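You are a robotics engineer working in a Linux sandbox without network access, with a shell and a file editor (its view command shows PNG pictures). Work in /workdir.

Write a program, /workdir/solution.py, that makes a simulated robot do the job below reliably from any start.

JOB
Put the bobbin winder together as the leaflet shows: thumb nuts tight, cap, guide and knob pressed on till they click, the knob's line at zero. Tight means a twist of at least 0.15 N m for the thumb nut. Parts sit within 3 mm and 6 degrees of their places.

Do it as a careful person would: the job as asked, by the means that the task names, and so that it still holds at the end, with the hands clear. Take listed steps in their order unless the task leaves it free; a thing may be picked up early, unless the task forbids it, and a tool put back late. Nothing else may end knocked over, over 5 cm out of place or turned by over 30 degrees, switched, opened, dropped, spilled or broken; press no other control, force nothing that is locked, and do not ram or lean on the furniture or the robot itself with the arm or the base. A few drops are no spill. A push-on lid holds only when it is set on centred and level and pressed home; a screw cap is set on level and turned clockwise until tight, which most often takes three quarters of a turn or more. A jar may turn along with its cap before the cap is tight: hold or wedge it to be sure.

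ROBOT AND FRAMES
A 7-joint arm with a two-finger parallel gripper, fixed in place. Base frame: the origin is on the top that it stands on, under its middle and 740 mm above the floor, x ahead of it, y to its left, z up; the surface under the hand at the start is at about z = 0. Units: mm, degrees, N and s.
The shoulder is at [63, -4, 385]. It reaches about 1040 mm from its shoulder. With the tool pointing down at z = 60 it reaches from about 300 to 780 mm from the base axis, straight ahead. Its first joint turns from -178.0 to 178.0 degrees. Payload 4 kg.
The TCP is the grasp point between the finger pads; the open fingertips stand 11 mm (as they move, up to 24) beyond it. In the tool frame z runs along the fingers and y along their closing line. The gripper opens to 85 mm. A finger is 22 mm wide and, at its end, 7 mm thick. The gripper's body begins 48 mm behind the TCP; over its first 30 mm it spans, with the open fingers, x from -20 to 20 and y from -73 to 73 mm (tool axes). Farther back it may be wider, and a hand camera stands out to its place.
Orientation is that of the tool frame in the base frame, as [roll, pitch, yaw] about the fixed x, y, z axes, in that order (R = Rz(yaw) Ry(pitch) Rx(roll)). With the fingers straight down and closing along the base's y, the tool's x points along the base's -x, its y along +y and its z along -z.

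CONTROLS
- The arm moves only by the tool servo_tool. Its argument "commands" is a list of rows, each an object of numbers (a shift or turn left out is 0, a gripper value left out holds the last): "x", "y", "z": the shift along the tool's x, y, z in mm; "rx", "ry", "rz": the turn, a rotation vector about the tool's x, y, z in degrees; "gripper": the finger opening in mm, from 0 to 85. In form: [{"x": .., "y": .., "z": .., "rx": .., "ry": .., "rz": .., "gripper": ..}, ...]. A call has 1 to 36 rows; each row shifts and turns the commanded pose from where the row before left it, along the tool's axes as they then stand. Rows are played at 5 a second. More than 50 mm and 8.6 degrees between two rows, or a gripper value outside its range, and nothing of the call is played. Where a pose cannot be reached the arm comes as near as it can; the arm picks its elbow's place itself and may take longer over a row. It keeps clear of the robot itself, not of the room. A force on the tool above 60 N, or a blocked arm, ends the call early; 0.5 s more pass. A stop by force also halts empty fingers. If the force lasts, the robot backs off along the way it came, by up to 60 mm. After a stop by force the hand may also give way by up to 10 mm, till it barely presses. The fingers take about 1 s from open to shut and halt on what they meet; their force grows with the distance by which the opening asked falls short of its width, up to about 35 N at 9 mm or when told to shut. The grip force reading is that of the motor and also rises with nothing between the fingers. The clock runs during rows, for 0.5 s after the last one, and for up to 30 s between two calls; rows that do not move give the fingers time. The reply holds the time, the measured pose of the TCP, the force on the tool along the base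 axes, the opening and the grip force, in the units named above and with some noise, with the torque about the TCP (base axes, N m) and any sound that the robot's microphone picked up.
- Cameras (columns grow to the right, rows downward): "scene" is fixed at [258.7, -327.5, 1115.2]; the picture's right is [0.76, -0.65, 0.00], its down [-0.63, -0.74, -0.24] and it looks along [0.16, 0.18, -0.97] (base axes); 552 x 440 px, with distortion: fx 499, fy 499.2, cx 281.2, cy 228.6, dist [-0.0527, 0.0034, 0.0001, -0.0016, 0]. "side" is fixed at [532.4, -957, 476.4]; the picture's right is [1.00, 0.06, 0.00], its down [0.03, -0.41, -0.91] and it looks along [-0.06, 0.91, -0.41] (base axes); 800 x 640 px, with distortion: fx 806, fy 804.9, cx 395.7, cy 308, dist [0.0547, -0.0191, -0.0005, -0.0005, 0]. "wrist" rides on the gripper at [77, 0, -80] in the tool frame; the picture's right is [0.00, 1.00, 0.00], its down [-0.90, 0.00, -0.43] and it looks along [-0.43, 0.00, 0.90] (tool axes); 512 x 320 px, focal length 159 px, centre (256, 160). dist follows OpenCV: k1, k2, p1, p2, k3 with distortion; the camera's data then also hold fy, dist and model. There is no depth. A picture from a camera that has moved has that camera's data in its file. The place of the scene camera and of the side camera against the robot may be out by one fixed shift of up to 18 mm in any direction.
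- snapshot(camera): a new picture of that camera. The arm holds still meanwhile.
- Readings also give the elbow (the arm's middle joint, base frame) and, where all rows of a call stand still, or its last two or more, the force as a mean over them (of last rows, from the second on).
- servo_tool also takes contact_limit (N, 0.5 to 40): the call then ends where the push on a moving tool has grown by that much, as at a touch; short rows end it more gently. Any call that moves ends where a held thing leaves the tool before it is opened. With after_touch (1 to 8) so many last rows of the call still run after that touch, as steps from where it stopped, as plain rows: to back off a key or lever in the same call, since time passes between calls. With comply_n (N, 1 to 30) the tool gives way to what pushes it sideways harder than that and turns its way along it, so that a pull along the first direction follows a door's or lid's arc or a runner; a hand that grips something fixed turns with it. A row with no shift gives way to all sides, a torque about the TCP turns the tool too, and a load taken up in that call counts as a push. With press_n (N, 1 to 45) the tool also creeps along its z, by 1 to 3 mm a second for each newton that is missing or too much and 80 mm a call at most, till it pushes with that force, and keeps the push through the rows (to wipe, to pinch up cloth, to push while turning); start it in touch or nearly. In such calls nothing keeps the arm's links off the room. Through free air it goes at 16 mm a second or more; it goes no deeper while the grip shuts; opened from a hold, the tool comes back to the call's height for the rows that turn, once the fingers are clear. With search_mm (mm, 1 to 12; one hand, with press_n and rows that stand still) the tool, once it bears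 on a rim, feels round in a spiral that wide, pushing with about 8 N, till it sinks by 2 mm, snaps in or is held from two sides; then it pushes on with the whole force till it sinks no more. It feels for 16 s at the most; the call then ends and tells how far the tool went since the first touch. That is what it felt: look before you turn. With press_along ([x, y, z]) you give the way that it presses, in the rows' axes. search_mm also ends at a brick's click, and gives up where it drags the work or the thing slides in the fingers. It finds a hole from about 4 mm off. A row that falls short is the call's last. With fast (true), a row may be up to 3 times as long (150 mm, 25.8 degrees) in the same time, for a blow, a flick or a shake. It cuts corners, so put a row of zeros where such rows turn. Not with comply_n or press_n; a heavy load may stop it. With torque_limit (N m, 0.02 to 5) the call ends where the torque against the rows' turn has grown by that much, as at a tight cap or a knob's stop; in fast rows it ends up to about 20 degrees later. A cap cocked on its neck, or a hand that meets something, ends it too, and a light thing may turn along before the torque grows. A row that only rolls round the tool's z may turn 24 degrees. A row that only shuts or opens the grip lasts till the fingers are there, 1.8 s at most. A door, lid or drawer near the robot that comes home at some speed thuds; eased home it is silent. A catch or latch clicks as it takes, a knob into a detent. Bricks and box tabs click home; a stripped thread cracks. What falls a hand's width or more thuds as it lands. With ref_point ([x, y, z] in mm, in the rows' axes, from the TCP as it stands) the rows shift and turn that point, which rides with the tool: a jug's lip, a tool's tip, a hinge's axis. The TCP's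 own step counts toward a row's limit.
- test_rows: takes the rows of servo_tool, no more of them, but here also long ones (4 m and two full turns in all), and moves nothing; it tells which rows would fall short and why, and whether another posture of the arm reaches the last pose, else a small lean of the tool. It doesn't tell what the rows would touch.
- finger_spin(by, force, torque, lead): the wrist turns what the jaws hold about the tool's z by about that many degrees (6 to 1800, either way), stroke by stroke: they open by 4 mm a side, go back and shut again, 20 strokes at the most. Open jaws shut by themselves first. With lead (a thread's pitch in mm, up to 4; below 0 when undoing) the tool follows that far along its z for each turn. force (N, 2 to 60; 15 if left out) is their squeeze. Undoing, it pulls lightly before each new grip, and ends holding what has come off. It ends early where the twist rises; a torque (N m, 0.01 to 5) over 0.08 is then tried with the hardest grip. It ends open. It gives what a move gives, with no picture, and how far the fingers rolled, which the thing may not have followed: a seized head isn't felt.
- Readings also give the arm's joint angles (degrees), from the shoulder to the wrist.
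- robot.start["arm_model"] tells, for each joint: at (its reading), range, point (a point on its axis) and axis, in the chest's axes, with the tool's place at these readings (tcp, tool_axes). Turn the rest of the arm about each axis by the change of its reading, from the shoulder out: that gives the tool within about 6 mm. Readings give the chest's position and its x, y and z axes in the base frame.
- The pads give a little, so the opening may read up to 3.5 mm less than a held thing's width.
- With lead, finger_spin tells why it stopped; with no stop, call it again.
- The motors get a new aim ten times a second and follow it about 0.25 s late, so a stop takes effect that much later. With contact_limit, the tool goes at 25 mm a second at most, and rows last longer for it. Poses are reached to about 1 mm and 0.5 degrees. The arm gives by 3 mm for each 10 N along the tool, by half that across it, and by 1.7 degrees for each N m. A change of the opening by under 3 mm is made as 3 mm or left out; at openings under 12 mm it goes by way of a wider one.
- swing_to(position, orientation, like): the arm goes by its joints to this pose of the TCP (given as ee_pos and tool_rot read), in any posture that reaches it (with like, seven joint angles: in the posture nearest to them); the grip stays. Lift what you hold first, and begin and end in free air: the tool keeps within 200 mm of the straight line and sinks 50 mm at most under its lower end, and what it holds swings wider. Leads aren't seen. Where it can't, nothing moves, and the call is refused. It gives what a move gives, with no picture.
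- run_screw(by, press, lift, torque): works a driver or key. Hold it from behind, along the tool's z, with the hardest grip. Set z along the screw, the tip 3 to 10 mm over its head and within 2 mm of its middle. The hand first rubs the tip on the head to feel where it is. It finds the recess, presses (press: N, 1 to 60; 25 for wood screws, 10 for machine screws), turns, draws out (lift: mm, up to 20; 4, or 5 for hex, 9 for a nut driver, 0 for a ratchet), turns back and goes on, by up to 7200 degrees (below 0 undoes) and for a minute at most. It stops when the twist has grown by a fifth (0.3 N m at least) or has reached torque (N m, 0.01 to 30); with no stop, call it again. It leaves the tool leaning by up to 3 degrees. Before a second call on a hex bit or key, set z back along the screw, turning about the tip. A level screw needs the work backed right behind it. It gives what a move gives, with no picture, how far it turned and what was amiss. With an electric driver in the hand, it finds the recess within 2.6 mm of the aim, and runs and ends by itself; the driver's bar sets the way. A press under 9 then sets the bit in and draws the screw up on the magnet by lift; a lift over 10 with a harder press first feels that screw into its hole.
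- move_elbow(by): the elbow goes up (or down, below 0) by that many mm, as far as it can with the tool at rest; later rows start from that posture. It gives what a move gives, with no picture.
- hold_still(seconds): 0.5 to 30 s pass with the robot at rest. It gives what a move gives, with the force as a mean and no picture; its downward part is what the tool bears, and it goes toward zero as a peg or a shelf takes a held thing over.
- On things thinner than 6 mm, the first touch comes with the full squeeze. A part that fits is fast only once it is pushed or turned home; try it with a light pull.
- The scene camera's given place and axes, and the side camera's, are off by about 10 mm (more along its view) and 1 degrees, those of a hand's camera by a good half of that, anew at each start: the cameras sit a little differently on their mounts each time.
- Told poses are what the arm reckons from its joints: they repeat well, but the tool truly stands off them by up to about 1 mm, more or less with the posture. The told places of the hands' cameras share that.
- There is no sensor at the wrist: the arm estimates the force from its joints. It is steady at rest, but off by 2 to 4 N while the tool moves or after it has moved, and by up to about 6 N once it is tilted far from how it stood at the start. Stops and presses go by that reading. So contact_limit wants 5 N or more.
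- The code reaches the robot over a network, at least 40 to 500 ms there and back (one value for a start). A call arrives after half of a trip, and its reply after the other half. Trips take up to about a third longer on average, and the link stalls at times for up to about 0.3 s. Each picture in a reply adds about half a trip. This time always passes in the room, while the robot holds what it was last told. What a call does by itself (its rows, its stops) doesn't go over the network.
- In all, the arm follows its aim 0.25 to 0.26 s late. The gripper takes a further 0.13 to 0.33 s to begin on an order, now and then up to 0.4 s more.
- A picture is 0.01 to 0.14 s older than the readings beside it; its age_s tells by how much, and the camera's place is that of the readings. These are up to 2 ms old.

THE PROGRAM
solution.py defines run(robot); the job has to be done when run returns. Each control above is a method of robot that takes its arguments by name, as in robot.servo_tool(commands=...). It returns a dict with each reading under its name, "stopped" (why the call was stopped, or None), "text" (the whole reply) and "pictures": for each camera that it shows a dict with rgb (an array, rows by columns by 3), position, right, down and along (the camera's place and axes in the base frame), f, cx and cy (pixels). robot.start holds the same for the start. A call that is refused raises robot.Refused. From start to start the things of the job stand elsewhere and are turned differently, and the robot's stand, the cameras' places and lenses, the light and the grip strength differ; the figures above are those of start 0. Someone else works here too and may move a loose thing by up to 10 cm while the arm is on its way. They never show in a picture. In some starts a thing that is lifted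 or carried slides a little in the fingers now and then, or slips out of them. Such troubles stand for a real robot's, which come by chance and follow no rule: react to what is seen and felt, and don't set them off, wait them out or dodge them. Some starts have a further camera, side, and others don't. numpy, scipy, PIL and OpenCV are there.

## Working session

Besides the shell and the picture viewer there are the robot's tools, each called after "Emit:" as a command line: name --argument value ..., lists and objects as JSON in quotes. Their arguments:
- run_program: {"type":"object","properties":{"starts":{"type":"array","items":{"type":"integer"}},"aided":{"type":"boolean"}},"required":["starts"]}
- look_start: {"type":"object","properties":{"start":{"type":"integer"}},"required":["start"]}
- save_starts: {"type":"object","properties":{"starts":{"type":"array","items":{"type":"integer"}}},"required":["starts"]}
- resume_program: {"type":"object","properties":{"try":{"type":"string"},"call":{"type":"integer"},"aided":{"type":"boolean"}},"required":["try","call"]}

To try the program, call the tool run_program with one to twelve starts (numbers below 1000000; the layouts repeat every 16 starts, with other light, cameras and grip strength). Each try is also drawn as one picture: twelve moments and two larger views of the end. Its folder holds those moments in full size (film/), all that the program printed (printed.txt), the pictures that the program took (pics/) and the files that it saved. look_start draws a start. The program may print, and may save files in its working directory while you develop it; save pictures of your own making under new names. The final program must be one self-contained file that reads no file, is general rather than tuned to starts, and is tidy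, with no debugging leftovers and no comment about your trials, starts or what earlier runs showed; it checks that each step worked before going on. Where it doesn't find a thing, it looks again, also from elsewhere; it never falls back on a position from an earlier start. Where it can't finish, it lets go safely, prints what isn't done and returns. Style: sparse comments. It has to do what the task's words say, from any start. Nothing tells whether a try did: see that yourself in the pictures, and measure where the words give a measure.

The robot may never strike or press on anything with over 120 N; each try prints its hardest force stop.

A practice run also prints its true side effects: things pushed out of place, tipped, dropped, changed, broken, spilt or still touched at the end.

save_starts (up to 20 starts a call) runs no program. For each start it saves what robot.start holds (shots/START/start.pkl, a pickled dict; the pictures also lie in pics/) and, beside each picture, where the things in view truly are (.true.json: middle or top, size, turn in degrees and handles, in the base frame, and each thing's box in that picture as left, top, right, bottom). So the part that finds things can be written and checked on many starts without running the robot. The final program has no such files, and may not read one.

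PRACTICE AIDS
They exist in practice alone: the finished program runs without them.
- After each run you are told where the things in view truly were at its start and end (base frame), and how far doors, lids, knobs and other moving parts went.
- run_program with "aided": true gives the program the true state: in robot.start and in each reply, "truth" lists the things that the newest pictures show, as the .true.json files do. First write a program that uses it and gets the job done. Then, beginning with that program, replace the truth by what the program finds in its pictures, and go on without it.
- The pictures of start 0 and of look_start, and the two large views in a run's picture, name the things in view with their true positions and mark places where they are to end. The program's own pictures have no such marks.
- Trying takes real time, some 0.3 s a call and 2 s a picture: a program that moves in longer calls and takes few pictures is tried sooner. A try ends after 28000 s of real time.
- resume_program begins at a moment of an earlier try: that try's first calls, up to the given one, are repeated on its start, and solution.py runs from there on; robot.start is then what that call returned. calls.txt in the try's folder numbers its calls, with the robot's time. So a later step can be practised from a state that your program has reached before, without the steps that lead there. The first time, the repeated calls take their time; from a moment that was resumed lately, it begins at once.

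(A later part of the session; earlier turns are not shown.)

```bash
cd /workdir; cat src/j_job.py
```

```text
# ---------------------------------------------------------------- the work

SQUASH = 10.0
TRIES = 24


class Grasp:
    """A part between the fingers; hold is its pose in the tool's frame."""

    def __init__(self, hand, part, hold, width):
        self.hand, self.part, self.kind, self.width = hand, part, part.kind, width
        self.shape = part.kind.shape
        if part.kind.soft and width > 0.8 * part.kind.width:
            self.shape, hold = SQUEEZED_PAD, hold @ frame(yaw=heading(hold[1]) - 90)
        self.hold = self.taken = hold

    @property
    def pose(self):
        return self.hand.tool @ self.hold

    def has_gone(self, stopped):
        if self.kind.soft:
            return self.hand.reply['gripper_force'] < 1
        return 'left the tool' in str(stopped) or self.hand.gap < 0.5 * self.width

    def measure(self, view, others=()):
        """Finds how the part now sits: as it was taken, unless its outline is no longer there.

        One picture tells little about distance, so a part that has slid is sought along gravity.
        """
        kind, shape, tool = self.kind, self.shape, view.tool
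        before = tool @ self.taken
        sight = apply(before, kind.centre) - view.eye
        across = np.cross(tool[:3, 1], sight) / norm(sight)
        down = np.cross(tool[:3, 1], np.cross(tool[:3, 1], UP))
        slide = down / norm(down) if abs(down @ across) > 0.3 else across
        pivot = np.clip(apply(inv(self.taken), [0, 0, fingertip(self.width) - 4]), *kind.core_range)

        def fitted(pose, way, swing):
            axes = np.c_[way, tool[:3, 1], np.cross(way, tool[:3, 1])]
            pose = refine([view], shape, pose, (0.7, 0.5, 0.1, 0.2, swing, 0.3), axes=axes, pivot=pivot)[0]
            return pose, outer_agreement(view, shape, pose)

        pose, quality = fitted(before, across, 0.3)
        hinge = frame(apply(before, pivot), tool[:3, :3])
        shifts = np.arange(-12, 14.1, 0.7)[:, None] * slide
        swung = [best_shift([view], shape, hinge @ frame(rotation=turn([0, angle, 0])) @ inv(hinge) @ before, shifts)
                 for angle in range(-32, 33, 4)]
        fits = [fitted(guess, slide, 2) for guess, _ in sorted(swung, key=lambda guess: -guess[1])[:4]]
        fits.append(fitted(best_shift([view], shape, before, shifts)[0], slide, 0.3))
        slid, better = max(fits, key=lambda fit: fit[1] - 0.015 * min(apart(before, fit[0])[1], 10))
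        off = lambda p: np.r_[(apply(p, pivot) - apply(before, pivot)) @ tool[:3, :3], turn_of(inv(tool) @ p @ inv(self.taken))[1]].round(1)  #DBG
        print('   measure', round(quality, 2), off(pose), '|', round(better, 2), off(slid), 'SLID' * bool(quality < 0.5 and better > 0.6 and better > quality + 0.25), truth_of(JOB[0], kind, before))  #DBG
        if quality < 0.5 and better > 0.6 and better > quality + 0.25:
            pose, quality, self.taken = slid, better, inv(tool) @ slid
        if kind.lined:
            spin = frame(yaw=heading((inv(pose) @ by_its_line([view], pose, others))[:, 0]))
            pose, self.taken = pose @ spin, self.taken @ spin
        self.hold = inv(tool) @ pose
        if kind.soft and quality * colour_match(view, kind, pose) < 0.1:
            raise Lost('the part is no longer seen between the fingers')
        return quality


class Job:
    """Takes the parts one by one and fits them."""

    def __init__(self, robot):
        self.hand, self.bench = Hand(robot), Bench()
        self.scout = Scout(self.hand, self.bench)
        self.grasp, self.way_out, self.opening = None, [], 85.0

    def go(self, move):
        """Swings to where a move begins."""
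        load = self.grasp and (self.grasp.kind.shape, self.grasp.hold)
        try:
            self.hand.travel(move.there[0][0], move.joints, self.scout.space(), load)
        except NoWay:
            self.scout.dead_ends.append(move.tool)
            raise

    def withdraw(self):
        way, self.way_out = self.way_out, []
        if way:
            self.hand.glide(*between(self.hand.aim, way[0], 10, np.inf)[:2], *way)

    def plan(self, part, method, *arguments):
        plans = (method(Planner(self.scout, part, fine), *arguments) for fine in (False, True))
        return next(filter(None, plans), None)

    def reach_for(self, step):
        """Brings the open hand over a part for this step; returns the part and how to take it."""
        hand, bench = self.hand, self.bench
        for attempt in range(6):
            if not bench.candidates():
                raise Trouble('it is not where it was seen')
            plans = ((part, self.plan(part, Planner.pick, step)) for part in bench.candidates())
            part, pick = next((plan for plan in plans if plan[1]), (bench.candidates()[0], None))
            planned = part.pose
            if pick is None and attempt and part.on == 'nothing' and not part.stirred:
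                self.draw_out(part)
            if pick is None or part.stirred:
                views = self.scout.close_views(part, 3)
                (bench.settle if part.on == 'nothing' else bench.review)(part, views)
                bench.scan(views)
                continue
            print(step.kind.name, 't', hand.reply['time'], part.on, part.centre.round(), 'lean', lean_of(part.pose).round(), 'tilt', np.degrees(np.arcsin(pick.tool[2, 0])).round(), 'cost', round(pick.cost, 1), 'stage' * (pick.stance is not None))  #DBG
            hand.grip(pick.opening)
            self.go(pick)
            views = [hand.look()]
            bench.review(part, views)
            bench.scan(views)
            if part in bench.candidates() and not part.stirred:
                if np.less(apart(planned, part.pose, part.kind.centre), (8, 12)).all():
                    return part, pick.carried(part.pose @ inv(planned))
        raise Trouble('there is no way to take it')

    def draw_out(self, part):
        """Drags a part away from what keeps the fingers from it."""
        hand, move = self.hand, self.plan(part, Planner.drag)
        print('   drag', move and (move.back[0][1] - move.tool)[:3, 3].round(), move and move.tool[2, :3].round(2))  #DBG
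        if move is None:
            return
        hand.grip(0)
        self.go(move)
        start, end, clear = move.back[0]
        self.way_out, self.opening, part.stirred = [move.there[0][0]], 0, True
        hand.glide(backed(start, 8), step=5, contact_limit=8)
        if apart(hand.tool, start)[0] < 10:
            hand.glide(start, step=1.5, contact_limit=6)
            hand.press_down(7, 0.6)
            rows = rows_through([start, *between(start, end, 3, 6)])
            hand.call('servo_tool', commands=rows, press_n=7, press_along=(-start[2, :3]).tolist())
            part.put(shifted(part.pose, 0.8 * (end - start)[:3, 3]), 'nothing')
            self.way_out = [shifted(hand.tool, 8 * UP), clear]
        self.withdraw()
        hand.grip(60)

    def take(self, part, pick):
        hand, kind, planned = self.hand, part.kind, part.pose
        self.way_out, self.opening = [pick.there[0][0]], pick.opening
        part.misses += 1
        self.scout.dead_ends.append(pick.tool)
        views = [hand.view]
        if hand.glide(backed(pick.tool, BACK_OFF - 10), backed(pick.tool, 4), step=5, contact_limit=8):
            raise Trouble('the fingers met something')
        views.append(hand.look())
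        others = self.bench.things(part)
        score, pose = judge(views, kind, planned, others, (2, 2, 0.6, 0, 0, 4))
        near = refine(views[1:], kind.shape, pose, (0.3, 0.3, 0, 0, 0, 0), others)[1]
        print('   near', round(near, 2), (pose[:3, 3] - planned[:3, 3]).round(1), pose[2, 3].round(1), truth_of(self, kind, pose))  #DBG
        if near < 0.3 and (part.misses < 3 or Part(part.options).kind is not kind):
            part.stirred = part.on == 'nothing'
            raise Trouble('the part has moved')
        if not kind.flips and part.on == 'nothing' and part.misses < 3:
            part.stirred = judge(views, kind, kind.flipped(pose), others)[0] > score + 0.08
            if part.stirred:
                raise Trouble('the part lies the other way round')
        pick = pick.carried(pose @ inv(planned))
        hand.glide(pick.tool, step=1.5, contact_limit=8)
        # The fingers ride over a thin ring that lies flat, unless they are held down.
        if part.flat:
            hand.press_down(12, 1.6)
        if part.flat or kind.soft:
            hand.grip(pick.width - 5)
        hand.grip(pick.width - SQUASH if kind.soft else 0)
        if kind.soft:
            hand.wait(1.5)
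        hold = inv(hand.tool) @ pick.pose
        if part.flat:
            hand.glide(shifted(hand.tool, 0.5 * max(hand.reply['contact_force'][2], 0) * UP), step=2)
        if not -3.8 - SQUASH * kind.soft < hand.gap - pick.width < 3 or hand.reply['gripper_force'] < 3 and not kind.soft:
            raise Trouble('the part is not between the fingers')
        part.misses -= 1
        part.put(pick.pose, 'hand')
        self.grasp = Grasp(hand, part, shifted(hold, [0, -apply(hold, kind.shape.middle)[1], 0]), pick.width)
        hand.holding, self.way_out = self.grasp, pick.back[0][1:]

    def let_go(self, pose, on):
        hand = self.hand
        self.grasp.part.put(pose, on)
        self.grasp, self.way_out = None, [backed(hand.tool, BACK_OFF)]
        hand.grip(self.opening)
        self.withdraw()

    def set_down(self, step, stance):
        hand, grasp = self.hand, self.grasp
        place = self.plan(grasp.part, Planner.staging, step, grasp.hold, grasp.width, stance)
        if place is None:
            raise Trouble('there is no place to set it down')
        self.go(place)
        grasp.measure(hand.look())
        self.opening = place.opening
        hand.glide(shifted(place.pose, 8 * UP) @ inv(grasp.hold), step=5, contact_limit=8)
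        hand.glide(shifted(place.pose, -2 * UP) @ inv(grasp.hold), step=1, contact_limit=6)
        grasp.part.stirred = stance[2, 2] < 0.7 or lean_of(grasp.part.pose) > 10
        self.let_go(grasp.kind.resting(place.pose[:3, :3], apply(grasp.pose, grasp.kind.centre) * [1, 1, 0]), 'nothing')

    def sight(self, step):
        """Measures the held part and its seat in one picture; returns the pose of the seat."""
        view, grasp, bench = self.hand.look(), self.grasp, self.bench
        grasp.measure(view, bench.fixtures())
        held = [(grasp.kind.shape, grasp.pose)]
        bench.track_housing([view], held)
        return bench.housing @ step.seat

    def hover(self, step):
        """Brings the held part over its pin; returns the move that fits it."""
        grasp = self.grasp
        for _ in range(4):
            hold, housing = grasp.hold, self.bench.housing
            place = self.plan(grasp.part, Planner.fitting, step, hold, grasp.width)
            if place is None:
                break
            try:
                self.go(place)
            except NoWay:
                continue
            self.sight(step)
            changes = np.array([apart(hold, grasp.hold), apart(housing, self.bench.housing)])
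            if (changes < [4, 5]).all():
                return place
        raise Trouble('the part cannot be fitted as it is held')

    def height(self):
        """How high the foot of the held part is over that of the housing."""
        return self.grasp.pose[2, 3] - self.bench.housing[2, 3]

    def in_line(self, step, pose, height):
        """The pose on the step's pin, at this height, that is turned most like the given one."""
        seat, period = self.bench.housing @ step.seat, step.kind.period
        yaw = heading((inv(seat) @ pose)[:, 0])
        return seat @ frame((height - step.height) * UP, yaw=round(yaw / period) * period if period else yaw)

    def lower(self, height, step, force):
        return self.hand.glide(shifted(self.hand.aim, (height - self.height()) * UP), step=step, contact_limit=force)

    def thread(self, step):
        """Gets the held part on to its pin, or into its socket; returns how low the fingers may take it."""
        hand, grasp, kind = self.hand, self.grasp, step.kind
        place = self.hover(step)
        lowest = step.height + (inv(self.bench.housing @ step.seat) @ place.pose)[2, 3]
        self.opening = place.opening

        def at(height):
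            return self.in_line(step, place.pose, height) @ frame(yaw=twist) @ inv(grasp.hold)

        for twist in np.array([0, 2.5, -2.5, 0, 5, -5]) * kind.square:
            hand.glide(at(step.entry + 9), step=5, contact_limit=8)
            self.sight(step)
            self.way_out = [at(step.entry + HOVER)]
            err = turn([0, 0, np.random.rand() * 360]) @ [AIM_ERROR, 0, 0]; at0 = at; at = lambda h: shifted(at0(h), err)  #DBG
            hand.glide(at(step.entry + 6), at(step.entry + 3), step=3, contact_limit=8)
            stopped = hand.glide(at(step.threaded - 1.5), step=1.5, contact_limit=6)
            at = at0  #DBG
            print('   enter', twist, 'BLOCKED' * bool(stopped), round(self.height() - step.entry, 1), 'off', (inv(self.bench.housing @ step.seat) @ grasp.pose)[:2, 3].round(1), 'F', hand.reply['contact_force'])  #DBG
            if kind.soft and self.height() < step.entry - 1.5:
                return lowest
            if self.height() > max(step.threaded, step.entry - 5) and not kind.soft:
                hand.press_down(8, 1, search_mm=4)
                print('   felt', round(self.height() - step.entry, 1), 'off', (inv(self.bench.housing @ step.seat) @ grasp.pose)[:2, 3].round(1), hand.reply['stopped'], hand.reply['text'].splitlines()[-2:])  #DBG
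            if self.height() < step.threaded + 0.5:
                return lowest
            hand.glide(shifted(hand.tool, (step.entry + 9 - self.height()) * UP), step=4)
        raise Trouble('the part does not go on')

    def seat(self, step, lowest):
        """Takes a threaded part down as far as it goes freely."""
        if step.kind.soft:
            # Squeezed felt binds on the pin; eased, it slides down by itself.
            self.hand.grip(self.grasp.width - 6.5)
            self.lower(max(self.height() - 8, lowest), 2, 8)
            return False
        if self.height() > lowest + 4:
            self.lower(lowest + 3, 4, 10)
        if self.height() > lowest + 5:
            self.hand.press_down(10, 1, search_mm=2)
        if self.height() > lowest:
            self.lower(lowest - 1, 1, 6)
        quality = self.grasp.measure(self.hand.look())
        off = (inv(self.bench.housing @ step.seat) @ self.grasp.pose)[:3, 3]
        print('   down', round(self.height(), 1), 'want', round(lowest, 1), off.round(1), round(quality, 2))  #DBG
        return step.height - 2.5 < self.height() < lowest + 2.5 and norm(off[:2]) < 3 and quality > 0.35

    def press_home(self, step):
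        """Presses the held part on till it clicks."""
        hand, part = self.hand, self.grasp.part
        for force in (20, 30, 40):
            if not hand.clicked and not part.fast:
                hand.press_down(force, 3)
                print('   press', force, hand.clicked, self.grasp.pose[2, 3].round(1))  #DBG
        part.fast |= hand.clicked
        hand.glide(shifted(hand.tool, 0.08 * max(hand.reply['contact_force'][2], 0) * UP), step=1)

    def tighten(self):
        """Spins the held nut down till it takes the twist."""
        hand, part = self.hand, self.grasp.part
        hand.holding = None
        for _ in range(6):
            stopped = hand.call('finger_spin', by=900, force=15, torque=0.25, lead=1.0)
            print('   spun', stopped, hand.tool[:3, 3], [l for l in hand.reply['text'].splitlines() if 'rolled' in l])  #DBG
            if stopped:
                part.fast = 'torque asked' in stopped
                return

    def inspect(self, part, step):
        """Finds how a part sits that was left on its pin."""
        bench, part.stirred = self.bench, True
        views = [self.hand.look()]
        bench.track_housing(views)
        score, pose = bench.on_pin(part, views)
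        if score < 0.45 or step.kind.lined or not (part.fast or step.fit == 'screw'):
            views += self.scout.close_views(part, 2)
            score, pose = bench.on_pin(part, views)
        if score < (0.2 if part.fast else 0.4):
            bench.parts.remove(part)
            raise Trouble('the part is not on its pin')
        part.put(pose, 'pin')
        part.stirred = False

    def advance(self, step):
        """Takes the part for this step and brings it one stage on."""
        hand = self.hand
        part, pick = self.reach_for(step)
        on_pin, hand.clicked, lowest = part.on == 'pin', False, step.height
        self.take(part, pick)
        if not on_pin:
            if hand.glide(self.way_out[0], step=4, contact_limit=15):
                raise Trouble('the part does not come away')
            self.withdraw()
            self.grasp.measure(hand.look())
            self.scout.dead_ends.pop()
            if pick.stance is not None:
                return self.set_down(step, pick.stance)
            lowest = self.thread(step)
        elif step.fit != 'screw':
            self.sight(step)
            hand.glide(self.in_line(step, self.grasp.pose, self.height()) @ inv(self.grasp.hold), step=1, torque_limit=0.3)
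        if step.fit == 'loose':
            part.fast = self.seat(step, lowest)
        elif step.fit == 'click':
            self.press_home(step)
        elif on_pin:
            self.tighten()
        else:
            self.lower(step.entry - 8, 1, 6)
        self.let_go(part.pose if step.fit == 'screw' and on_pin else self.grasp.pose, 'pin')
        self.inspect(part, step)

    def recover(self, trouble):
        """Gets the hand empty and into free air."""
        hand, bench, grasp = self.hand, self.bench, self.grasp
        if isinstance(trouble, Lost):
            bench.parts.remove(grasp.part)
            self.grasp, below = None, grasp.pose[:3, 3] * [1, 1, 0]
            self.withdraw()
            hand.grip(60)
            hand.wait(2)
            bench.scan([hand.look()])
            self.scout.search(below)
        elif grasp:
            self.withdraw()
            self.set_down(bench.steps[0], np.eye(3) if grasp.pose[2, 2] > 0.7 else grasp.pose[:3, :3])
            grasp.part.stirred = True
        else:
            hand.grip(self.opening)
            self.withdraw()

    def do_next(self):
        trouble, searches = None, 0
        for _ in range(TRIES):
            checkpoint(self) if trouble is None else None  #DBG
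            try:
                if trouble:
                    trouble = self.recover(trouble)
                elif self.bench.candidates():
                    self.advance(self.bench.steps[0])
                elif (searches := searches + 1) < 6:
                    self.scout.search()
            except Trouble as error:
                print('   TROUBLE', self.hand.reply['time'], error)  #DBG
                trouble = error
            if not trouble and self.bench.tick_off():
                return
        raise trouble or Trouble('it does not go home' if self.bench.candidates() else 'it was not found')

    def assemble(self):
        if not self.bench.surveyed:
            self.scout.survey()
            self.scout.search()
            self.bench.surveyed = True
        while self.bench.steps:
            self.do_next()

    def retire(self):
        """Puts down what may still be held and takes the hand clear."""
        hand = self.hand
        hand.holding = None
        if self.grasp:
            hand.glide(shifted(hand.tool, -self.grasp.pose[2, 3] * UP), step=5, contact_limit=6)
            self.let_go(self.grasp.pose, 'nothing')
        hand.grip(self.opening)
        self.withdraw()
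        hand.glide(shifted(hand.tool, 60 * UP), step=10, contact_limit=10)


def run(robot):
    job = Job(robot)
    try:
        job.assemble()
    except (Trouble, robot.Refused) as trouble:
        print(f'Stopped: {trouble}.')
    job.retire()
    left = [step.kind.name for step in job.bench.steps]
    print(f'Not done: {", ".join(left)}.' if left else 'The bobbin winder is assembled.')
```

```bash
cd /workdir; cat src/i_grasps.py; cat src/c_models.py
```

```text
# ---------------------------------------------------------------- planning grasps

BACK_OFF, HOVER = 75.0, 25.0


def backed(tool, distance):
    return tool @ frame([0, 0, -distance])


def tip_corners(rotation, gap):
    """The corners of a fingertip about the TCP, the lower one first."""
    corners = np.array([[-11, 0, fingertip(gap)], [11, 0, fingertip(gap)]]) @ rotation.T
    return corners[np.argsort(corners[:, 2].round(6), kind='stable')]


def level_grasp(width, height, tilt):
    """The tool's pose, camera toward +x, with its fingertips down to the origin of a thing that rises so high."""
    rotation = pointing_down(0, tilt)
    slant, rise = np.radians(max(abs(tilt), 0.01)), 0.75 * min(height, 16) if height > 3 else 0.5
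    ahead = min(rise / np.tan(slant), 22 / np.cos(slant) - rise * np.tan(slant))
    offset = (ahead - rise * np.tan(slant)) / 2 * (1 if tilt >= 0 else -1)
    return frame([-offset, 0, 0] - tip_corners(rotation, width)[0], rotation)


def raising_grasp(kind, tilt):
    """The tool's pose about an upright part such that it can also lie on the side away from the fingers."""
    rotation = pointing_down(0, tilt)
    low, high = tip_corners(rotation, kind.width)
    reach = min(kind.width / 2 - 1.5, 8) * np.sign(tilt)
    return frame([reach - high[0], 0, max(kind.tips, 1.5) - low[2]], rotation)


class Move:
    """A pose of the tool at a part, with the ways there and back and what it all costs."""

    def __init__(self, tool, pose, width, cost=0.0, play=15):
        self.tool, self.hold, self.width, self.cost = tool, inv(tool) @ pose, width, cost
        self.opening = min(width + play, 85)
        self.there = self.back = self.joints = self.stance = None
        self.checked = False

    @property
    def pose(self):
        return self.tool @ self.hold

    def carried(self, motion):
        """The same move at a part that has undergone this motion."""
        move = copy.copy(self)
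        move.tool = motion @ self.tool
        move.there, move.back = (([motion @ pose for pose in way[0]], *way[1:]) for way in (self.there, self.back))
        return move


class Planner:
    """Finds ways to take a part and to set it down. With fine, it tries more and accepts less room."""

    def __init__(self, scout, part, fine=False):
        self.scout, self.arm, self.part, self.kind, self.fine = scout, scout.hand.arm, part, part.kind, fine
        self.with_part, self.without_part = scout.space(), scout.space(part)

    def carrying_picks(self, tilts, leans=(0,), shifts=(0,)):
        """Grasps with the closing line about level; leans tip that line and shifts go across it."""
        kind, pose = self.kind, self.part.pose
        corners = apply(pose, kind.body)
        floor, height = corners[:, 2].min(), np.ptp(corners[:, 2])
        foot = np.r_[apply(pose, kind.shape.middle)[:2], floor]
        standing = abs(pose[2, 2]) > 0.98
        tips = (max(kind.tips, 0.4) if self.part.on == 'nothing' else kind.tips) if standing else max(1.5, height / 2 - 8)
        all_round = standing and not kind.square
        first = heading(pose[:, 0 if standing else 2])
        moves = []
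        for side in first + np.arange(0, 360, (5 if self.fine else 15) if all_round else 90):
            place = frame(foot, yaw=side)
            width = kind.width if all_round else np.ptp(corners @ place[:3, 1])
            if not kind.square and abs(place[:3, 1] @ pose[:3, 2]) < 0.1:
                width = kind.width
            held = pose @ frame(yaw=(side - first) * np.sign(pose[2, 2])) if all_round and not kind.period else pose
            for tilt, lean, shift in itertools.product(tilts, (0,) if all_round else leans, shifts):
                play = 25 if height > 60 else 9 if lean or self.fine or self.part.flat else 15
                deepest = max(tips - 1, 0.4) + ((width + play) / 2 + 7) * abs(np.sin(np.radians(lean)))
                if width > 70 or lean and deepest > height / 2 - 1:
                    continue
                grasp = frame([shift, 0, deepest if lean else tips], turn([lean, 0, 0])) @ level_grasp(width, height - tips, tilt)
                cost = 0.012 * abs(tilt) + 0.008 * max(-tilt, 0) + 0.1 * abs(lean) + abs(shift) / kind.shape.radius
                cost += (abs(width - kind.width) > 4) + self.part.flat * 0.15 * min(abs(tilt - 35), abs(tilt + 35) + 10)
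                moves.append(Move(place @ grasp, held, width, cost, play))
        return self.with_ways(moves)

    def turning_picks(self):
        """Grasps after which a quarter turn about the closing line brings the part nearer to upright."""
        kind, picks = self.kind, []
        for pick in self.carrying_picks((-40, -35, 45, 50, 55), shifts=(0, -4, 4, -8, 8) if kind.name == 'bar' else (0,)):
            pick.stance = turn(-90 * np.sign(pick.tool[2, 0]) * pick.tool[:3, 1]) @ pick.pose[:3, :3]
            before, after = (abs(r[2, 2]) if kind.flips else r[2, 2] for r in (pick.pose, pick.stance))
            if after > before + 0.5 and apply(kind.resting(pick.stance), kind.centre)[2] < max(kind.width, kind.height):
                picks.append(pick)
        return picks

    def raising_picks(self):
        """Grasps of a long, lying part that also serve to stand it up."""
        kind, pose, moves = self.kind, self.part.pose, []
        if abs(pose[2, 2]) > 0.7 or kind.height < 1.5 * kind.width:
            return []
        for pose, tilt in itertools.product([pose, kind.flipped(pose)][:1 + kind.flips], (45, -45, 35, -35, 55, -55)):
            turned_pose = pose @ frame(yaw=heading(-pose[2, :2] * np.sign(tilt)))
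            moves.append(Move(turned_pose @ raising_grasp(kind, tilt), pose if kind.period else turned_pose,
                              kind.width, 0.02 * abs(abs(tilt) - 45) + 0.3 * (tilt < 0), 9 if self.fine else 15))
        return self.with_ways(moves)

    def with_ways(self, picks):
        lift = 5 if self.part.on != 'rack' else 32 if self.kind.name == 'mast' else 10
        for pick in picks:
            lifted = shifted(pick.tool, lift * UP)
            pick.there = [backed(pick.tool, BACK_OFF), pick.tool], pick.opening, self.with_part
            pick.back = [pick.tool, lifted, backed(lifted, BACK_OFF)], pick.width, self.without_part
        return self.reachable(picks)

    def places(self, hold, width, poses, rise):
        """Ways to lower the part, so held, from this far above any of the poses."""
        moves = []
        for pose in poses:
            tool = pose @ inv(hold)
            lowest = tool[2, 3] + tip_corners(tool[:3, :3], width)[0, 2]
            above = max(0, apply(pose, self.kind.shape.corners)[:, 2].min() + 0.4 - lowest) * UP
            move = Move(shifted(tool, above), shifted(pose, above), width, play=11)
            move.there = [shifted(tool, rise * UP), move.tool], width, self.without_part
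            move.back = [move.tool, backed(move.tool, BACK_OFF)], move.opening, self.without_part
            moves.append(move)
        return self.reachable(moves)

    def reachable(self, moves):
        """The moves that the arm can make from end to end, cheapest first."""
        if not moves:
            return []
        joints, costs = self.arm.postures([move.tool for move in moves])
        for ends in ([move.back[0][-1] for move in moves], [move.there[0][0] for move in moves]):
            found, spare = self.arm.solve(np.array(ends), joints)
            costs[(spare < 1) | (abs(found - joints).max(1) > 50)] = np.inf
        for move, start, cost in zip(moves, found, costs):
            gaps = [apart(move.tool, pose) for pose in self.scout.dead_ends]
            move.joints = start
            move.cost += cost + sum(3 * np.exp(-angle / 25) for distance, angle in gaps if distance < 50)
        return sorted((move for move in moves if np.isfinite(move.cost)), key=lambda move: move.cost)

    def cheapest(self, moves):
        """The cheapest move once tight clearance is charged for; None if none is free."""
        while moves:
            move = min(moves, key=lambda move: move.cost)
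            if move.checked:
                return move if np.isfinite(move.cost) else None
            move.cost, move.checked = move.cost + self.tightness(move), True
        return None

    def tightness(self, move):
        room, least = np.inf, -3.5 if self.fine else 0.0
        for poses, gap, space in (move.there, move.back):
            room = min(room, space.room_along(poses, gap, least))
            if room < least:
                return np.inf
        start, space = move.there[0][0], self.without_part
        wide = min(space.arm_room(start, self.arm.forward(move.joints[None])[1][0]), space.room(start, move.there[1]) + 5)
        return np.inf if wide < 0 else max(0, 1 - room / 4) ** 2 + max(0, 1 - wide / 30)

    def fitting(self, step, hold, width):
        """The best way to fit the part, so held, or None."""
        seat = self.scout.bench.housing @ step.seat
        poses = [seat @ frame(yaw=yaw) for yaw in range(0, 360, self.kind.period or 15)]
        return self.cheapest(self.places(hold, width, poses, step.entry - step.height + HOVER))

    def direct_pick(self, step):
        """The best pick that also serves to fit the part, or None."""
        # Tilted far back, the camera no longer sees the line on the knob in the fingers.
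        tilts = [tilt for tilt in self.tilts() if tilt >= -20 or self.fine or not self.kind.lined]
        picks = self.carrying_picks(tilts) if self.part.pose[2, 2] > 0.7 else self.raising_picks()
        groups = {}
        for pick in picks:
            groups.setdefault((pick.hold.round(1) + 0.0).tobytes(), []).append(pick)
        best, least = None, np.inf
        for moves in groups.values():
            pick = self.cheapest(moves) if moves[0].cost < least else None
            place = pick and pick.cost < least and self.fitting(step, pick.hold, pick.width)
            if place and pick.cost + place.cost < least:
                best, least = pick, pick.cost + place.cost
        return best

    def tilts(self):
        return range(-40, 61, 5 if self.fine or self.part.flat else 10)

    def spinning_pick(self):
        """A grasp of a nut on its thread, as nearly along it as the arm can."""
        kind, head = self.kind, apply(self.part.pose, [0, 0, 9])
        for slant in range(0, 13, 2):
            tools = [backed(frame(head, pointing_down(yaw, tilt)), fingertip(kind.width) - 6)
                     for yaw in range(0, 360, 15) for tilt in {slant, -slant}]
            pick = self.cheapest(self.with_ways([Move(tool, self.part.pose, kind.width) for tool in tools]))
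            if pick:
                return pick
        return None

    def drag(self):
        """A way to draw the part into the open with the shut fingers on its top, or None."""
        part, moves = self.part, []
        top = np.r_[part.centre[:2], 2 * part.centre[2] - apply(part.pose, self.kind.body)[:, 2].min()]
        way = self.scout.bench.open_side(part, self.arm.foot)
        for yaw, tilt, lean in itertools.product(range(0, 360, 20), (0, 20, -20, 40), (0, 20, -20)):
            rotation = pointing_down(yaw, tilt) @ turn([lean, 0, 0])
            tip = rotation @ [11 * np.sign(-tilt), 7 * np.sign(lean), fingertip(0)]
            move = Move(frame(top - tip, rotation), part.pose, 0, 0.02 * (abs(tilt) + abs(lean)), 0)
            end = shifted(move.tool, way)
            move.there = [backed(move.tool, BACK_OFF), move.tool], 0, self.without_part
            move.back = [move.tool, end, backed(end, BACK_OFF)], 0, self.without_part
            moves.append(move)
        return self.cheapest(self.reachable(moves))

    def pick(self, step):
        """The best pick; if it has a stance, the part is first to be set down in that."""
        kind, pose = self.kind, self.part.pose
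        if self.part.on == 'pin':
            return self.spinning_pick() if step.fit == 'screw' else self.cheapest(self.carrying_picks(self.tilts()))
        pick, slender = self.direct_pick(step), kind.height > 4 * kind.width
        if pick is None and pose[2, 2] < 0.7 and not slender:
            pick = self.staged(self.raising_picks(), np.eye(3)) or self.staged(self.turning_picks())
        shifts = (0, -30, 30, -55, 55) if slender and pose[2, 2] < 0.7 else (0,)
        return pick or self.staged(self.carrying_picks(self.tilts(), range(-24, 25, 8), shifts), pose[:3, :3])

    def staged(self, picks, stance=None):
        """The cheapest of the picks after which the part can be set down, or None."""
        for pick in itertools.islice(self.free_ones(picks), 8):
            pick.stance = pick.stance if stance is None else stance
            if any(next(moves, None) for moves in self.stagings(pick.hold, pick.width, pick.stance, 2)):
                return pick
        return None

    def free_ones(self, moves):
        while move := self.cheapest(moves):
            moves.remove(move)
            yield move

    def stagings(self, hold, width, stance, count):
        """For each of so many clear spots, the ways to set the part down there."""
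        for spot in self.scout.bench.free_spots(self.arm.foot, self.part.centre, self.part)[:count]:
            poses = [self.kind.resting(turn([0, 0, yaw]) @ stance, spot) for yaw in range(0, 360, 20)]
            yield self.free_ones(self.places(hold, width, poses, 45))

    def staging(self, step, hold, width, stance):
        """A way to set the part down where it can well be taken again, or None."""
        fallback, later = None, copy.copy(self)
        later.with_part = self.without_part
        for moves in self.stagings(hold, width, stance, 6):
            for move in itertools.islice(moves, None if self.kind.square or stance[2, 2] < 0.7 else 1):
                fallback = fallback or move
                spot = apply(move.pose, self.kind.centre) * [1, 1, 0]
                later.part = Part({self.kind: (1, self.kind.resting(move.pose[:3, :3], spot))})
                if later.direct_pick(step) or (stance[2, 2] < 0.7 and not later.raising_picks()
                                               and later.staged(later.turning_picks())):
                    return move
        return fallback
# ---------------------------------------------------------------- the winder and its surroundings

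DECK, BLOCK, RACK_TOP = 54.0, 63.2, 12.5
STUD, SPINDLE, PIVOT = (7.9, -36.0), (93.9, -38.0), (100.0, 36.0)
GUIDE_PIN, KNOB_PIN, CONE_PIN, SOCKET = (37.9, 32.0), (-72.1, -38.0), (-92.1, 32.0), (-27.1, 32.0)


def pin(at, radius, foot, top):
    return lathe((radius, foot), (radius, top - 0.6 * radius), (0.55 * radius, top), at=at)


def square(half, z, at=(0, 0)):
    return rectangle(at[0] - half, at[0] + half, at[1] - half, at[1] + half, z)


def post(half, z0, z1, at=(0, 0), edges='all'):
    return [Piece(square(half, z0, at), square(half, z1, at), False, edges)]


def ring(radius, height, bore, edges='all'):
    return Shape(lathe((radius, 0), (radius, height), edges=edges), [circle(bore, height)])


def turned(*profile, bore, under=()):
    return Shape(lathe(*profile), [circle(bore, profile[-1][1])] + [circle(radius, 0) for radius in under])


HOUSING = Shape(
    box(-129.5, 129.5, -69.5, 69.5, 0, 51.8, 'top outline') + box(-127, 127, -67, 67, 50, 53.8, 'none')
    + post(11.85, DECK, 77.1, SOCKET) + box(90.4, 109.6, 4.5, 47.5, DECK, BLOCK)
    + pin(CONE_PIN, 3.85, DECK, 116.1) + pin(STUD, 2.7, DECK, 104) + pin(SPINDLE, 2.7, DECK, 84.3)
    + pin(PIVOT, 2.7, BLOCK, 86.1) + pin((100, 12), 1.4, BLOCK, 69.6)
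    + [piece for at in (GUIDE_PIN, KNOB_PIN)
       for piece in pin(at, 2.7, DECK, 65.6) + lathe((6.3, DECK), (6.3, 55.1), at=at)],
    [square(6.2, 77.1, SOCKET)], spacing=5)

PEGS = {'disc': (170, 50), 'washer': (230, 110)}
RACK = Shape(box(-24.5, 254.5, -32, 32, 0, RACK_TOP) + post(13, RACK_TOP, 35.5)
             + [p for x in (50, 110, 170, 230) for p in lathe((5, RACK_TOP), (5, 23.5), at=(x, 0), edges='none')],
             [square(8.4, 35.5)], spacing=6)
FULL_RACK = Shape(RACK.pieces + [piece for name, radius in (('disc', 14.45), ('washer', 12.25)) for x in PEGS[name]
                                 for piece in lathe((radius, 24), (radius, 27), at=(x, 0))])


LEAFLET_SLOPE = 150 / 265
LEAFLET = Shape([Piece(rectangle(-210.5, 210.5, 3, 5, 4), rectangle(-210.5, 210.5, 150, 152, 265), False, 'outline'),
                 Piece(rectangle(-211, 211, 4, 192, 0), rectangle(-211, 211, 151, 154, 264), False, 'none')], spacing=12)
STAND = Shape(box(-90, 122, -130, 216, 67, 101) + lathe((111, 0), (111, 67))
              + lathe((55, 102), (55, 440), at=(60, 0)) + lathe((45, 102), (45, 800), at=(-50, 175)), spacing=8)


class Kind:
    """A sort of part, standing on z = 0 of its frame.

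    period: the turn about z that leaves it the same, 0 if any does. square: it has flat sides to be
    taken by. tips: how far above its foot the fingertips go. flips: it is the same upside down.
    """

    def __init__(self, name, colour, shape, width, period=0, square=False, tips=1.5, flips=False, soft=False):
        self.name, self.colour, self.shape, self.width = name, colour, shape, width
        self.period, self.square, self.tips, self.flips, self.soft = period, square, tips, flips, soft
        self.height, self.blind, self.lined = shape.corners[:, 2].max(), name in ('cap', 'guide', 'knob'), name == 'knob'
        core = max(shape.pieces, key=lambda piece: np.ptp(np.vstack([piece.low, piece.high]), axis=0).prod())
        self.centre = core.middle
        self.core = np.vstack([core.middle + (np.vstack([core.low, core.high]) - core.middle) * s for s in (0.5, 0.75)])
        self.core_range = self.core.min(0), self.core.max(0)
        self.body = np.vstack([core.low, core.high]) if name == 'bar' else shape.corners
        self.usual = 'lying' if name in ('guide', 'mast') else 'upright'
        self.stances = {'upright': np.eye(3)}
        if not flips:
            self.stances['inverted'] = turn([180, 0, 0])
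        if self.height > 0.15 * width:
            self.stances['lying'] = min((turn([angle, 0, 0]) for angle in np.arange(80, 100.1, 0.5)),
                                        key=lambda rotation: self.resting(rotation)[2, 3] + (rotation @ self.centre)[2])

    def resting(self, rotation, at=(0, 0, 0)):
        """The pose, so turned, with its centre over a point and its lowest corner level with it."""
        offset = np.r_[(rotation @ self.centre)[:2], (self.shape.corners @ rotation[2]).min()]
        return frame(np.asarray(at) - offset, rotation)

    def flipped(self, pose):
        return pose @ frame(self.height * UP, turn([180, 0, 0]))


SQUEEZED_PAD = Shape([Piece(circle(26, 0) * [1, 0.86, 1], circle(26, 9) * [1, 0.86, 1], True, 'all')],
                     [circle(4.7, 9) * [1, 0.86, 1]])
PLAIN = ('black', 'grey', 'white')
NOSE = np.array([[37.2, -7.3, 0], [51.5, -2.8, 0], [51.5, 2.8, 0], [37.2, 7.3, 0]])
WIRE = [piece for s in (1, -1) for piece in box(*sorted((11 * s, 59 * s)), -1.5, 1.5, 21.5, 24.5, 'outline')
        + lathe((7.5, 21.5), (7.5, 24.5), at=(66 * s, 0))]
KINDS = {kind.name: kind for kind in (
    Kind('base', 'green', ring(16.3, 9.9, 3.6), 33, flips=True),
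    Kind('washer', 'red', ring(12.25, 2.7, 3.8, 'outline'), 24.5, tips=-4.5, flips=True),
    Kind('disc', 'grey', ring(14.45, 2.9, 3.9, 'outline'), 30, tips=-4.5, flips=True),
    Kind('spring', 'black', turned((10, 0), (10, 2), (9, 2), (9, 13.8), (10, 13.8), (10, 15.8), bore=3.7), 20,
         flips=True),
    Kind('nut', 'yellow', turned((7.1, 0), (7.1, 4.5), (11, 4.5), (12.2, 5.6), (12.2, 12.7), (11, 13.8), bore=3, under=(3.9, 6.8)),
         24.5, tips=3),
    Kind('collar', 'black', ring(14.2, 9.4, 3.5), 29, flips=True),
    Kind('bobbin', 'grey', turned((12.7, 0), (12.7, 0.8), (5, 0.8), (5, 10.1), (12.7, 10.1), (12.7, 10.9), bore=3.1),
         25, tips=0.5, flips=True),
    Kind('cap', 'blue', turned((7.85, 0), (7.85, 12.4), (5.55, 16.1), bore=5.5, under=(3.9, 7.5)), 16),
    Kind('lever', 'red', Shape(box(-10.8, 37.2, -7.85, 7.85, 0, 9.8) + [Piece(NOSE + 2.3 * UP, NOSE + 7.7 * UP, False, 'all')],
                               [circle(3.3, 9.8), circle(2.3, 9.8, (24, 0))]), 16, 360, True, flips=True),
    Kind('guide', 'white', Shape(lathe((7.3, 0), (7.3, 14.6), (5.1, 18.4), (7.3, 22.1), (7.3, 25.4), (5, 27.2)),
                                 [circle(2.7, 0)]), 15, tips=2),
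    Kind('knob', 'black', Shape(lathe((14.25, 0), (14.25, 16), (13.3, 17.6)),
                                [rectangle(0.5, 13, -1.3, 1.3, 17.9), circle(3.9, 0), circle(13.9, 0)]), 28.5, 360),
    Kind('pad', 'grey', ring(26.7, 8.5, 4.6), 53.5, flips=True, soft=True),
    Kind('holder', 'yellow', turned((13.25, 0), (10.8, 41.5), bore=4.2, under=(4.8,)), 24, tips=18),
    Kind('cone', 'purple', turned((26.3, 0), (26.3, 7.5), (23.9, 7.5), (19.7, 81.7), (14.3, 88.6), (11.2, 88.6),
                                  (10.75, 100), bore=8), 43, tips=50),
    Kind('mast', 'grey', Shape(post(5.9, 0, 150)), 12, 90, True, tips=105, flips=True),
    Kind('bar', 'green', Shape(post(10.85, 0, 26.6) + WIRE, [square(7, 0)]), 22, 180, True, tips=7))}


class Step:
    """Where a part goes in the housing's frame.

    entry: the top of the pin or socket that takes it. key: the top of a second pin that sets its turn.
    """

    def __init__(self, name, at, seat, entry, fit='loose', yaw=0.0, key=None):
        self.kind, self.entry, self.fit = KINDS[name], entry, fit
        self.seat, self.height = frame([*at, seat], yaw=yaw), seat
        self.threaded = entry - 4.5 if key is None else key - 3


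STEPS = [Step('base', STUD, 54, 104), Step('washer', STUD, 64, 104), Step('disc', STUD, 67, 104),
         Step('disc', STUD, 70, 104), Step('washer', STUD, 73, 104), Step('spring', STUD, 76, 104),
         Step('nut', STUD, 92, 104, 'screw'),
         Step('collar', SPINDLE, 54, 84.3), Step('bobbin', SPINDLE, 64, 84.3), Step('cap', SPINDLE, 75, 84.3, 'click'),
         Step('lever', PIVOT, 63.8, 86.1, yaw=-90, key=69.6), Step('nut', PIVOT, 73.8, 86.1, 'screw'),
         Step('guide', GUIDE_PIN, 55, 65.6, 'click'), Step('knob', KNOB_PIN, 55, 65.6, 'click', yaw=180),
         Step('pad', CONE_PIN, 54, 116.1), Step('holder', CONE_PIN, 63, 116.1), Step('cone', CONE_PIN, 63, 116.1),
         Step('mast', SOCKET, 54, 77.1), Step('bar', SOCKET, 186, 204)]
```

```bash
cd /workdir; head -30 runs/031_start114/trace.txt | cut -c1-220; cat runs/031_start114/printed.txt
```

```text
1399.8 servo_tool 1 {} [352.1, -46.6, 137.8] F [-0.2, -1.1, -3.2] M [-0.2, 0.0, -0.05] gap 60.1 0.0 None [] 
1401.0 hold_still 0 {'seconds': 0.5} [352.1, -46.6, 137.8] F [-0.4, -1.0, -3.2] M [-0.22, -0.02, -0.02] gap 60.1 0.0 None [] 
1402.8 swing_to 0 {} [344.5, -75.4, 132.7] F [0.5, -0.2, -2.2] M [-0.14, -0.04, 0.06] gap 60.1 0.1 None [] [8, 40, 0, 123, 35, 41, 20]
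1404.0 hold_still 0 {'seconds': 0.5} [344.5, -75.4, 132.6] F [0.5, 0.0, -2.1] M [-0.15, -0.05, 0.06] gap 60.1 0.1 None [] 
1407.2 swing_to 0 {} [347.6, -97.5, 132.3] F [1.2, 0.0, -2.0] M [-0.01, 0.18, 0.08] gap 60.1 0.1 None [] [-19, 45, 1, 106, -1, 57, 1]
1408.5 hold_still 0 {'seconds': 0.5} [347.5, -97.2, 132.3] F [1.2, -0.2, -1.7] M [0.02, 0.15, 0.07] gap 60.1 0.0 None [] 
1410.4 hold_still 0 {'seconds': 0.5} [347.5, -97.2, 132.2] F [1.3, -0.2, -1.5] M [0.04, 0.16, 0.07] gap 60.1 0.1 None [] 
1411.9 servo_tool 1 {} [347.5, -97.2, 132.2] F [1.2, -0.2, -1.6] M [0.03, 0.15, 0.08] gap 44.0 0.1 None [] 
1414.0 swing_to 0 {} [348.6, -91.6, 155.8] F [0.9, -0.1, -4.7] M [0.05, 0.09, 0.07] gap 44.0 0.1 None [] [-17, 32, 0, 123, 1, 36, 3]
1415.2 hold_still 0 {'seconds': 0.5} [348.3, -91.9, 155.8] F [0.4, -0.1, -5.4] M [0.06, 0.07, 0.07] gap 44.0 0.0 None [] 
1419.4 servo_tool 15 {'contact_limit': 8} [337.0, -88.3, 85.7] F [-0.9, -1.1, -1.8] M [0.08, -0.16, 0.02] gap 44.0 0.0 None [] 
1420.6 hold_still 0 {'seconds': 0.5} [337.2, -88.3, 85.9] F [-1.1, -1.1, -2.0] M [0.08, -0.19, 0.04] gap 44.0 0.1 None [] 
1422.3 servo_tool 3 {'contact_limit': 8} [337.2, -88.5, 82.9] F [0.2, -0.6, -0.9] M [-0.01, -0.05, 0.05] gap 44.0 0.0 None [] 
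1423.8 servo_tool 1 {} [337.1, -89.0, 82.9] F [0.3, -1.8, -2.1] M [-0.18, 0.08, 0.06] gap 28.8 23.3 None [] 
1425.1 hold_still 0 {'seconds': 0.5} [337.1, -89.0, 82.9] F [0.5, -2.3, -2.2] M [-0.18, 0.14, 0.06] gap 28.8 23.5 None [] 
1426.6 servo_tool 3 {'torque_limit': 0.3} [337.0, -88.8, 82.8] F [-0.4, -1.2, -4.0] M [0.01, 0.04, 0.07] gap 28.8 24.4 stopped in row 2: the torque grew by the amount asked; the commanded pose is now the measu [] 
1427.5 servo_tool 1 {} [337.0, -88.8, 82.8] F [-0.6, -0.7, -4.2] M [0.01, 0.05, 0.04] gap 28.8 23.7 None [] 
1429.0 servo_tool 1 {} [337.0, -88.9, 82.8] F [-0.2, -0.5, -4.1] M [0.05, 0.03, 0.0] gap 43.1 0.0 None [] 
1430.7 servo_tool 5 {} [349.6, -91.5, 157.0] F [0.3, 0.1, -4.4] M [-0.12, 0.0, 0.07] gap 43.1 0.0 None [] 
1431.9 hold_still 0 {'seconds': 0.5} [349.3, -91.5, 156.6] F [0.5, -0.4, -3.8] M [-0.05, 0.01, 0.06] gap 43.1 0.1 None [] 
1434.4 swing_to 0 {} [350.1, -85.5, 132.3] F [-0.6, -0.5, -1.5] M [0.0, -0.03, 0.01] gap 43.1 0.0 None [] [-5, 44, 0, 110, 14, 52, 14]
1435.6 hold_still 0 {'seconds': 0.5} [350.4, -85.5, 132.7] F [-0.4, -0.7, -1.8] M [0.04, 0.03, 0.01] gap 43.1 0.0 None [] 
1438.4 swing_to 0 {} [338.7, -104.8, 132.6] F [-1.3, 1.3, -3.4] M [0.04, -0.06, -0.06] gap 43.1 0.0 None [] [-32, 43, 1, 112, -16, 52, -13]
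1439.6 hold_still 0 {'seconds': 0.5} [338.6, -104.5, 132.6] F [-1.3, 1.2, -3.4] M [0.06, -0.07, -0.04] gap 43.1 0.0 None [] 
1441.5 hold_still 0 {'seconds': 0.5} [338.6, -104.5, 132.6] F [-1.2, 1.2, -3.5] M [0.06, -0.06, -0.04] gap 43.1 0.0 None [] 
1442.5 servo_tool 1 {} [338.6, -104.5, 132.6] F [-1.3, 1.2, -3.4] M [0.06, -0.07, -0.04] gap 43.1 0.0 None [] 
1449.8 swing_to 0 {} [349.1, -86.9, 155.7] F [0.1, -1.7, -3.0] M [0.11, 0.04, -0.01] gap 43.1 0.2 None [] [10, 34, 32, 124, -22, 37, -137]
1451.0 hold_still 0 {'seconds': 0.5} [348.9, -86.8, 155.8] F [-0.1, -1.8, -3.0] M [0.14, 0.01, 0.01] gap 43.1 0.0 None [] 
1455.0 servo_tool 15 {'contact_limit': 8} [337.0, -88.3, 85.9] F [-0.2, 0.7, -1.6] M [-0.13, -0.18, 0.12] gap 43.1 0.0 None [] 
1456.4 hold_still 0 {'seconds': 0.5} [337.0, -88.2, 85.9] F [-0.1, 0.6, -1.8] M [-0.13, -0.19, 0.11] gap 43.1 0.1 None [] 
resume /workdir/runs/028_start114/state_01357.8.pkl 1357.8
   track 20 0 0.7 [0.3 0.5 0.3] 0.14
   on pin 0.78 [ 0.1  0.  -0.4] | 0.81 [-0.1  0.2 -0.5] 5.0 True 
   on pin 0.76 [ 0.2  0.1 -0.4] | 0.76 [ 0.2  0.3 -0.5] 1.0 True 
   tick 0.8 [ 0.2  0.1 -0.4] 16.0
False -16.00700632468612
left 0 cpu 6
```

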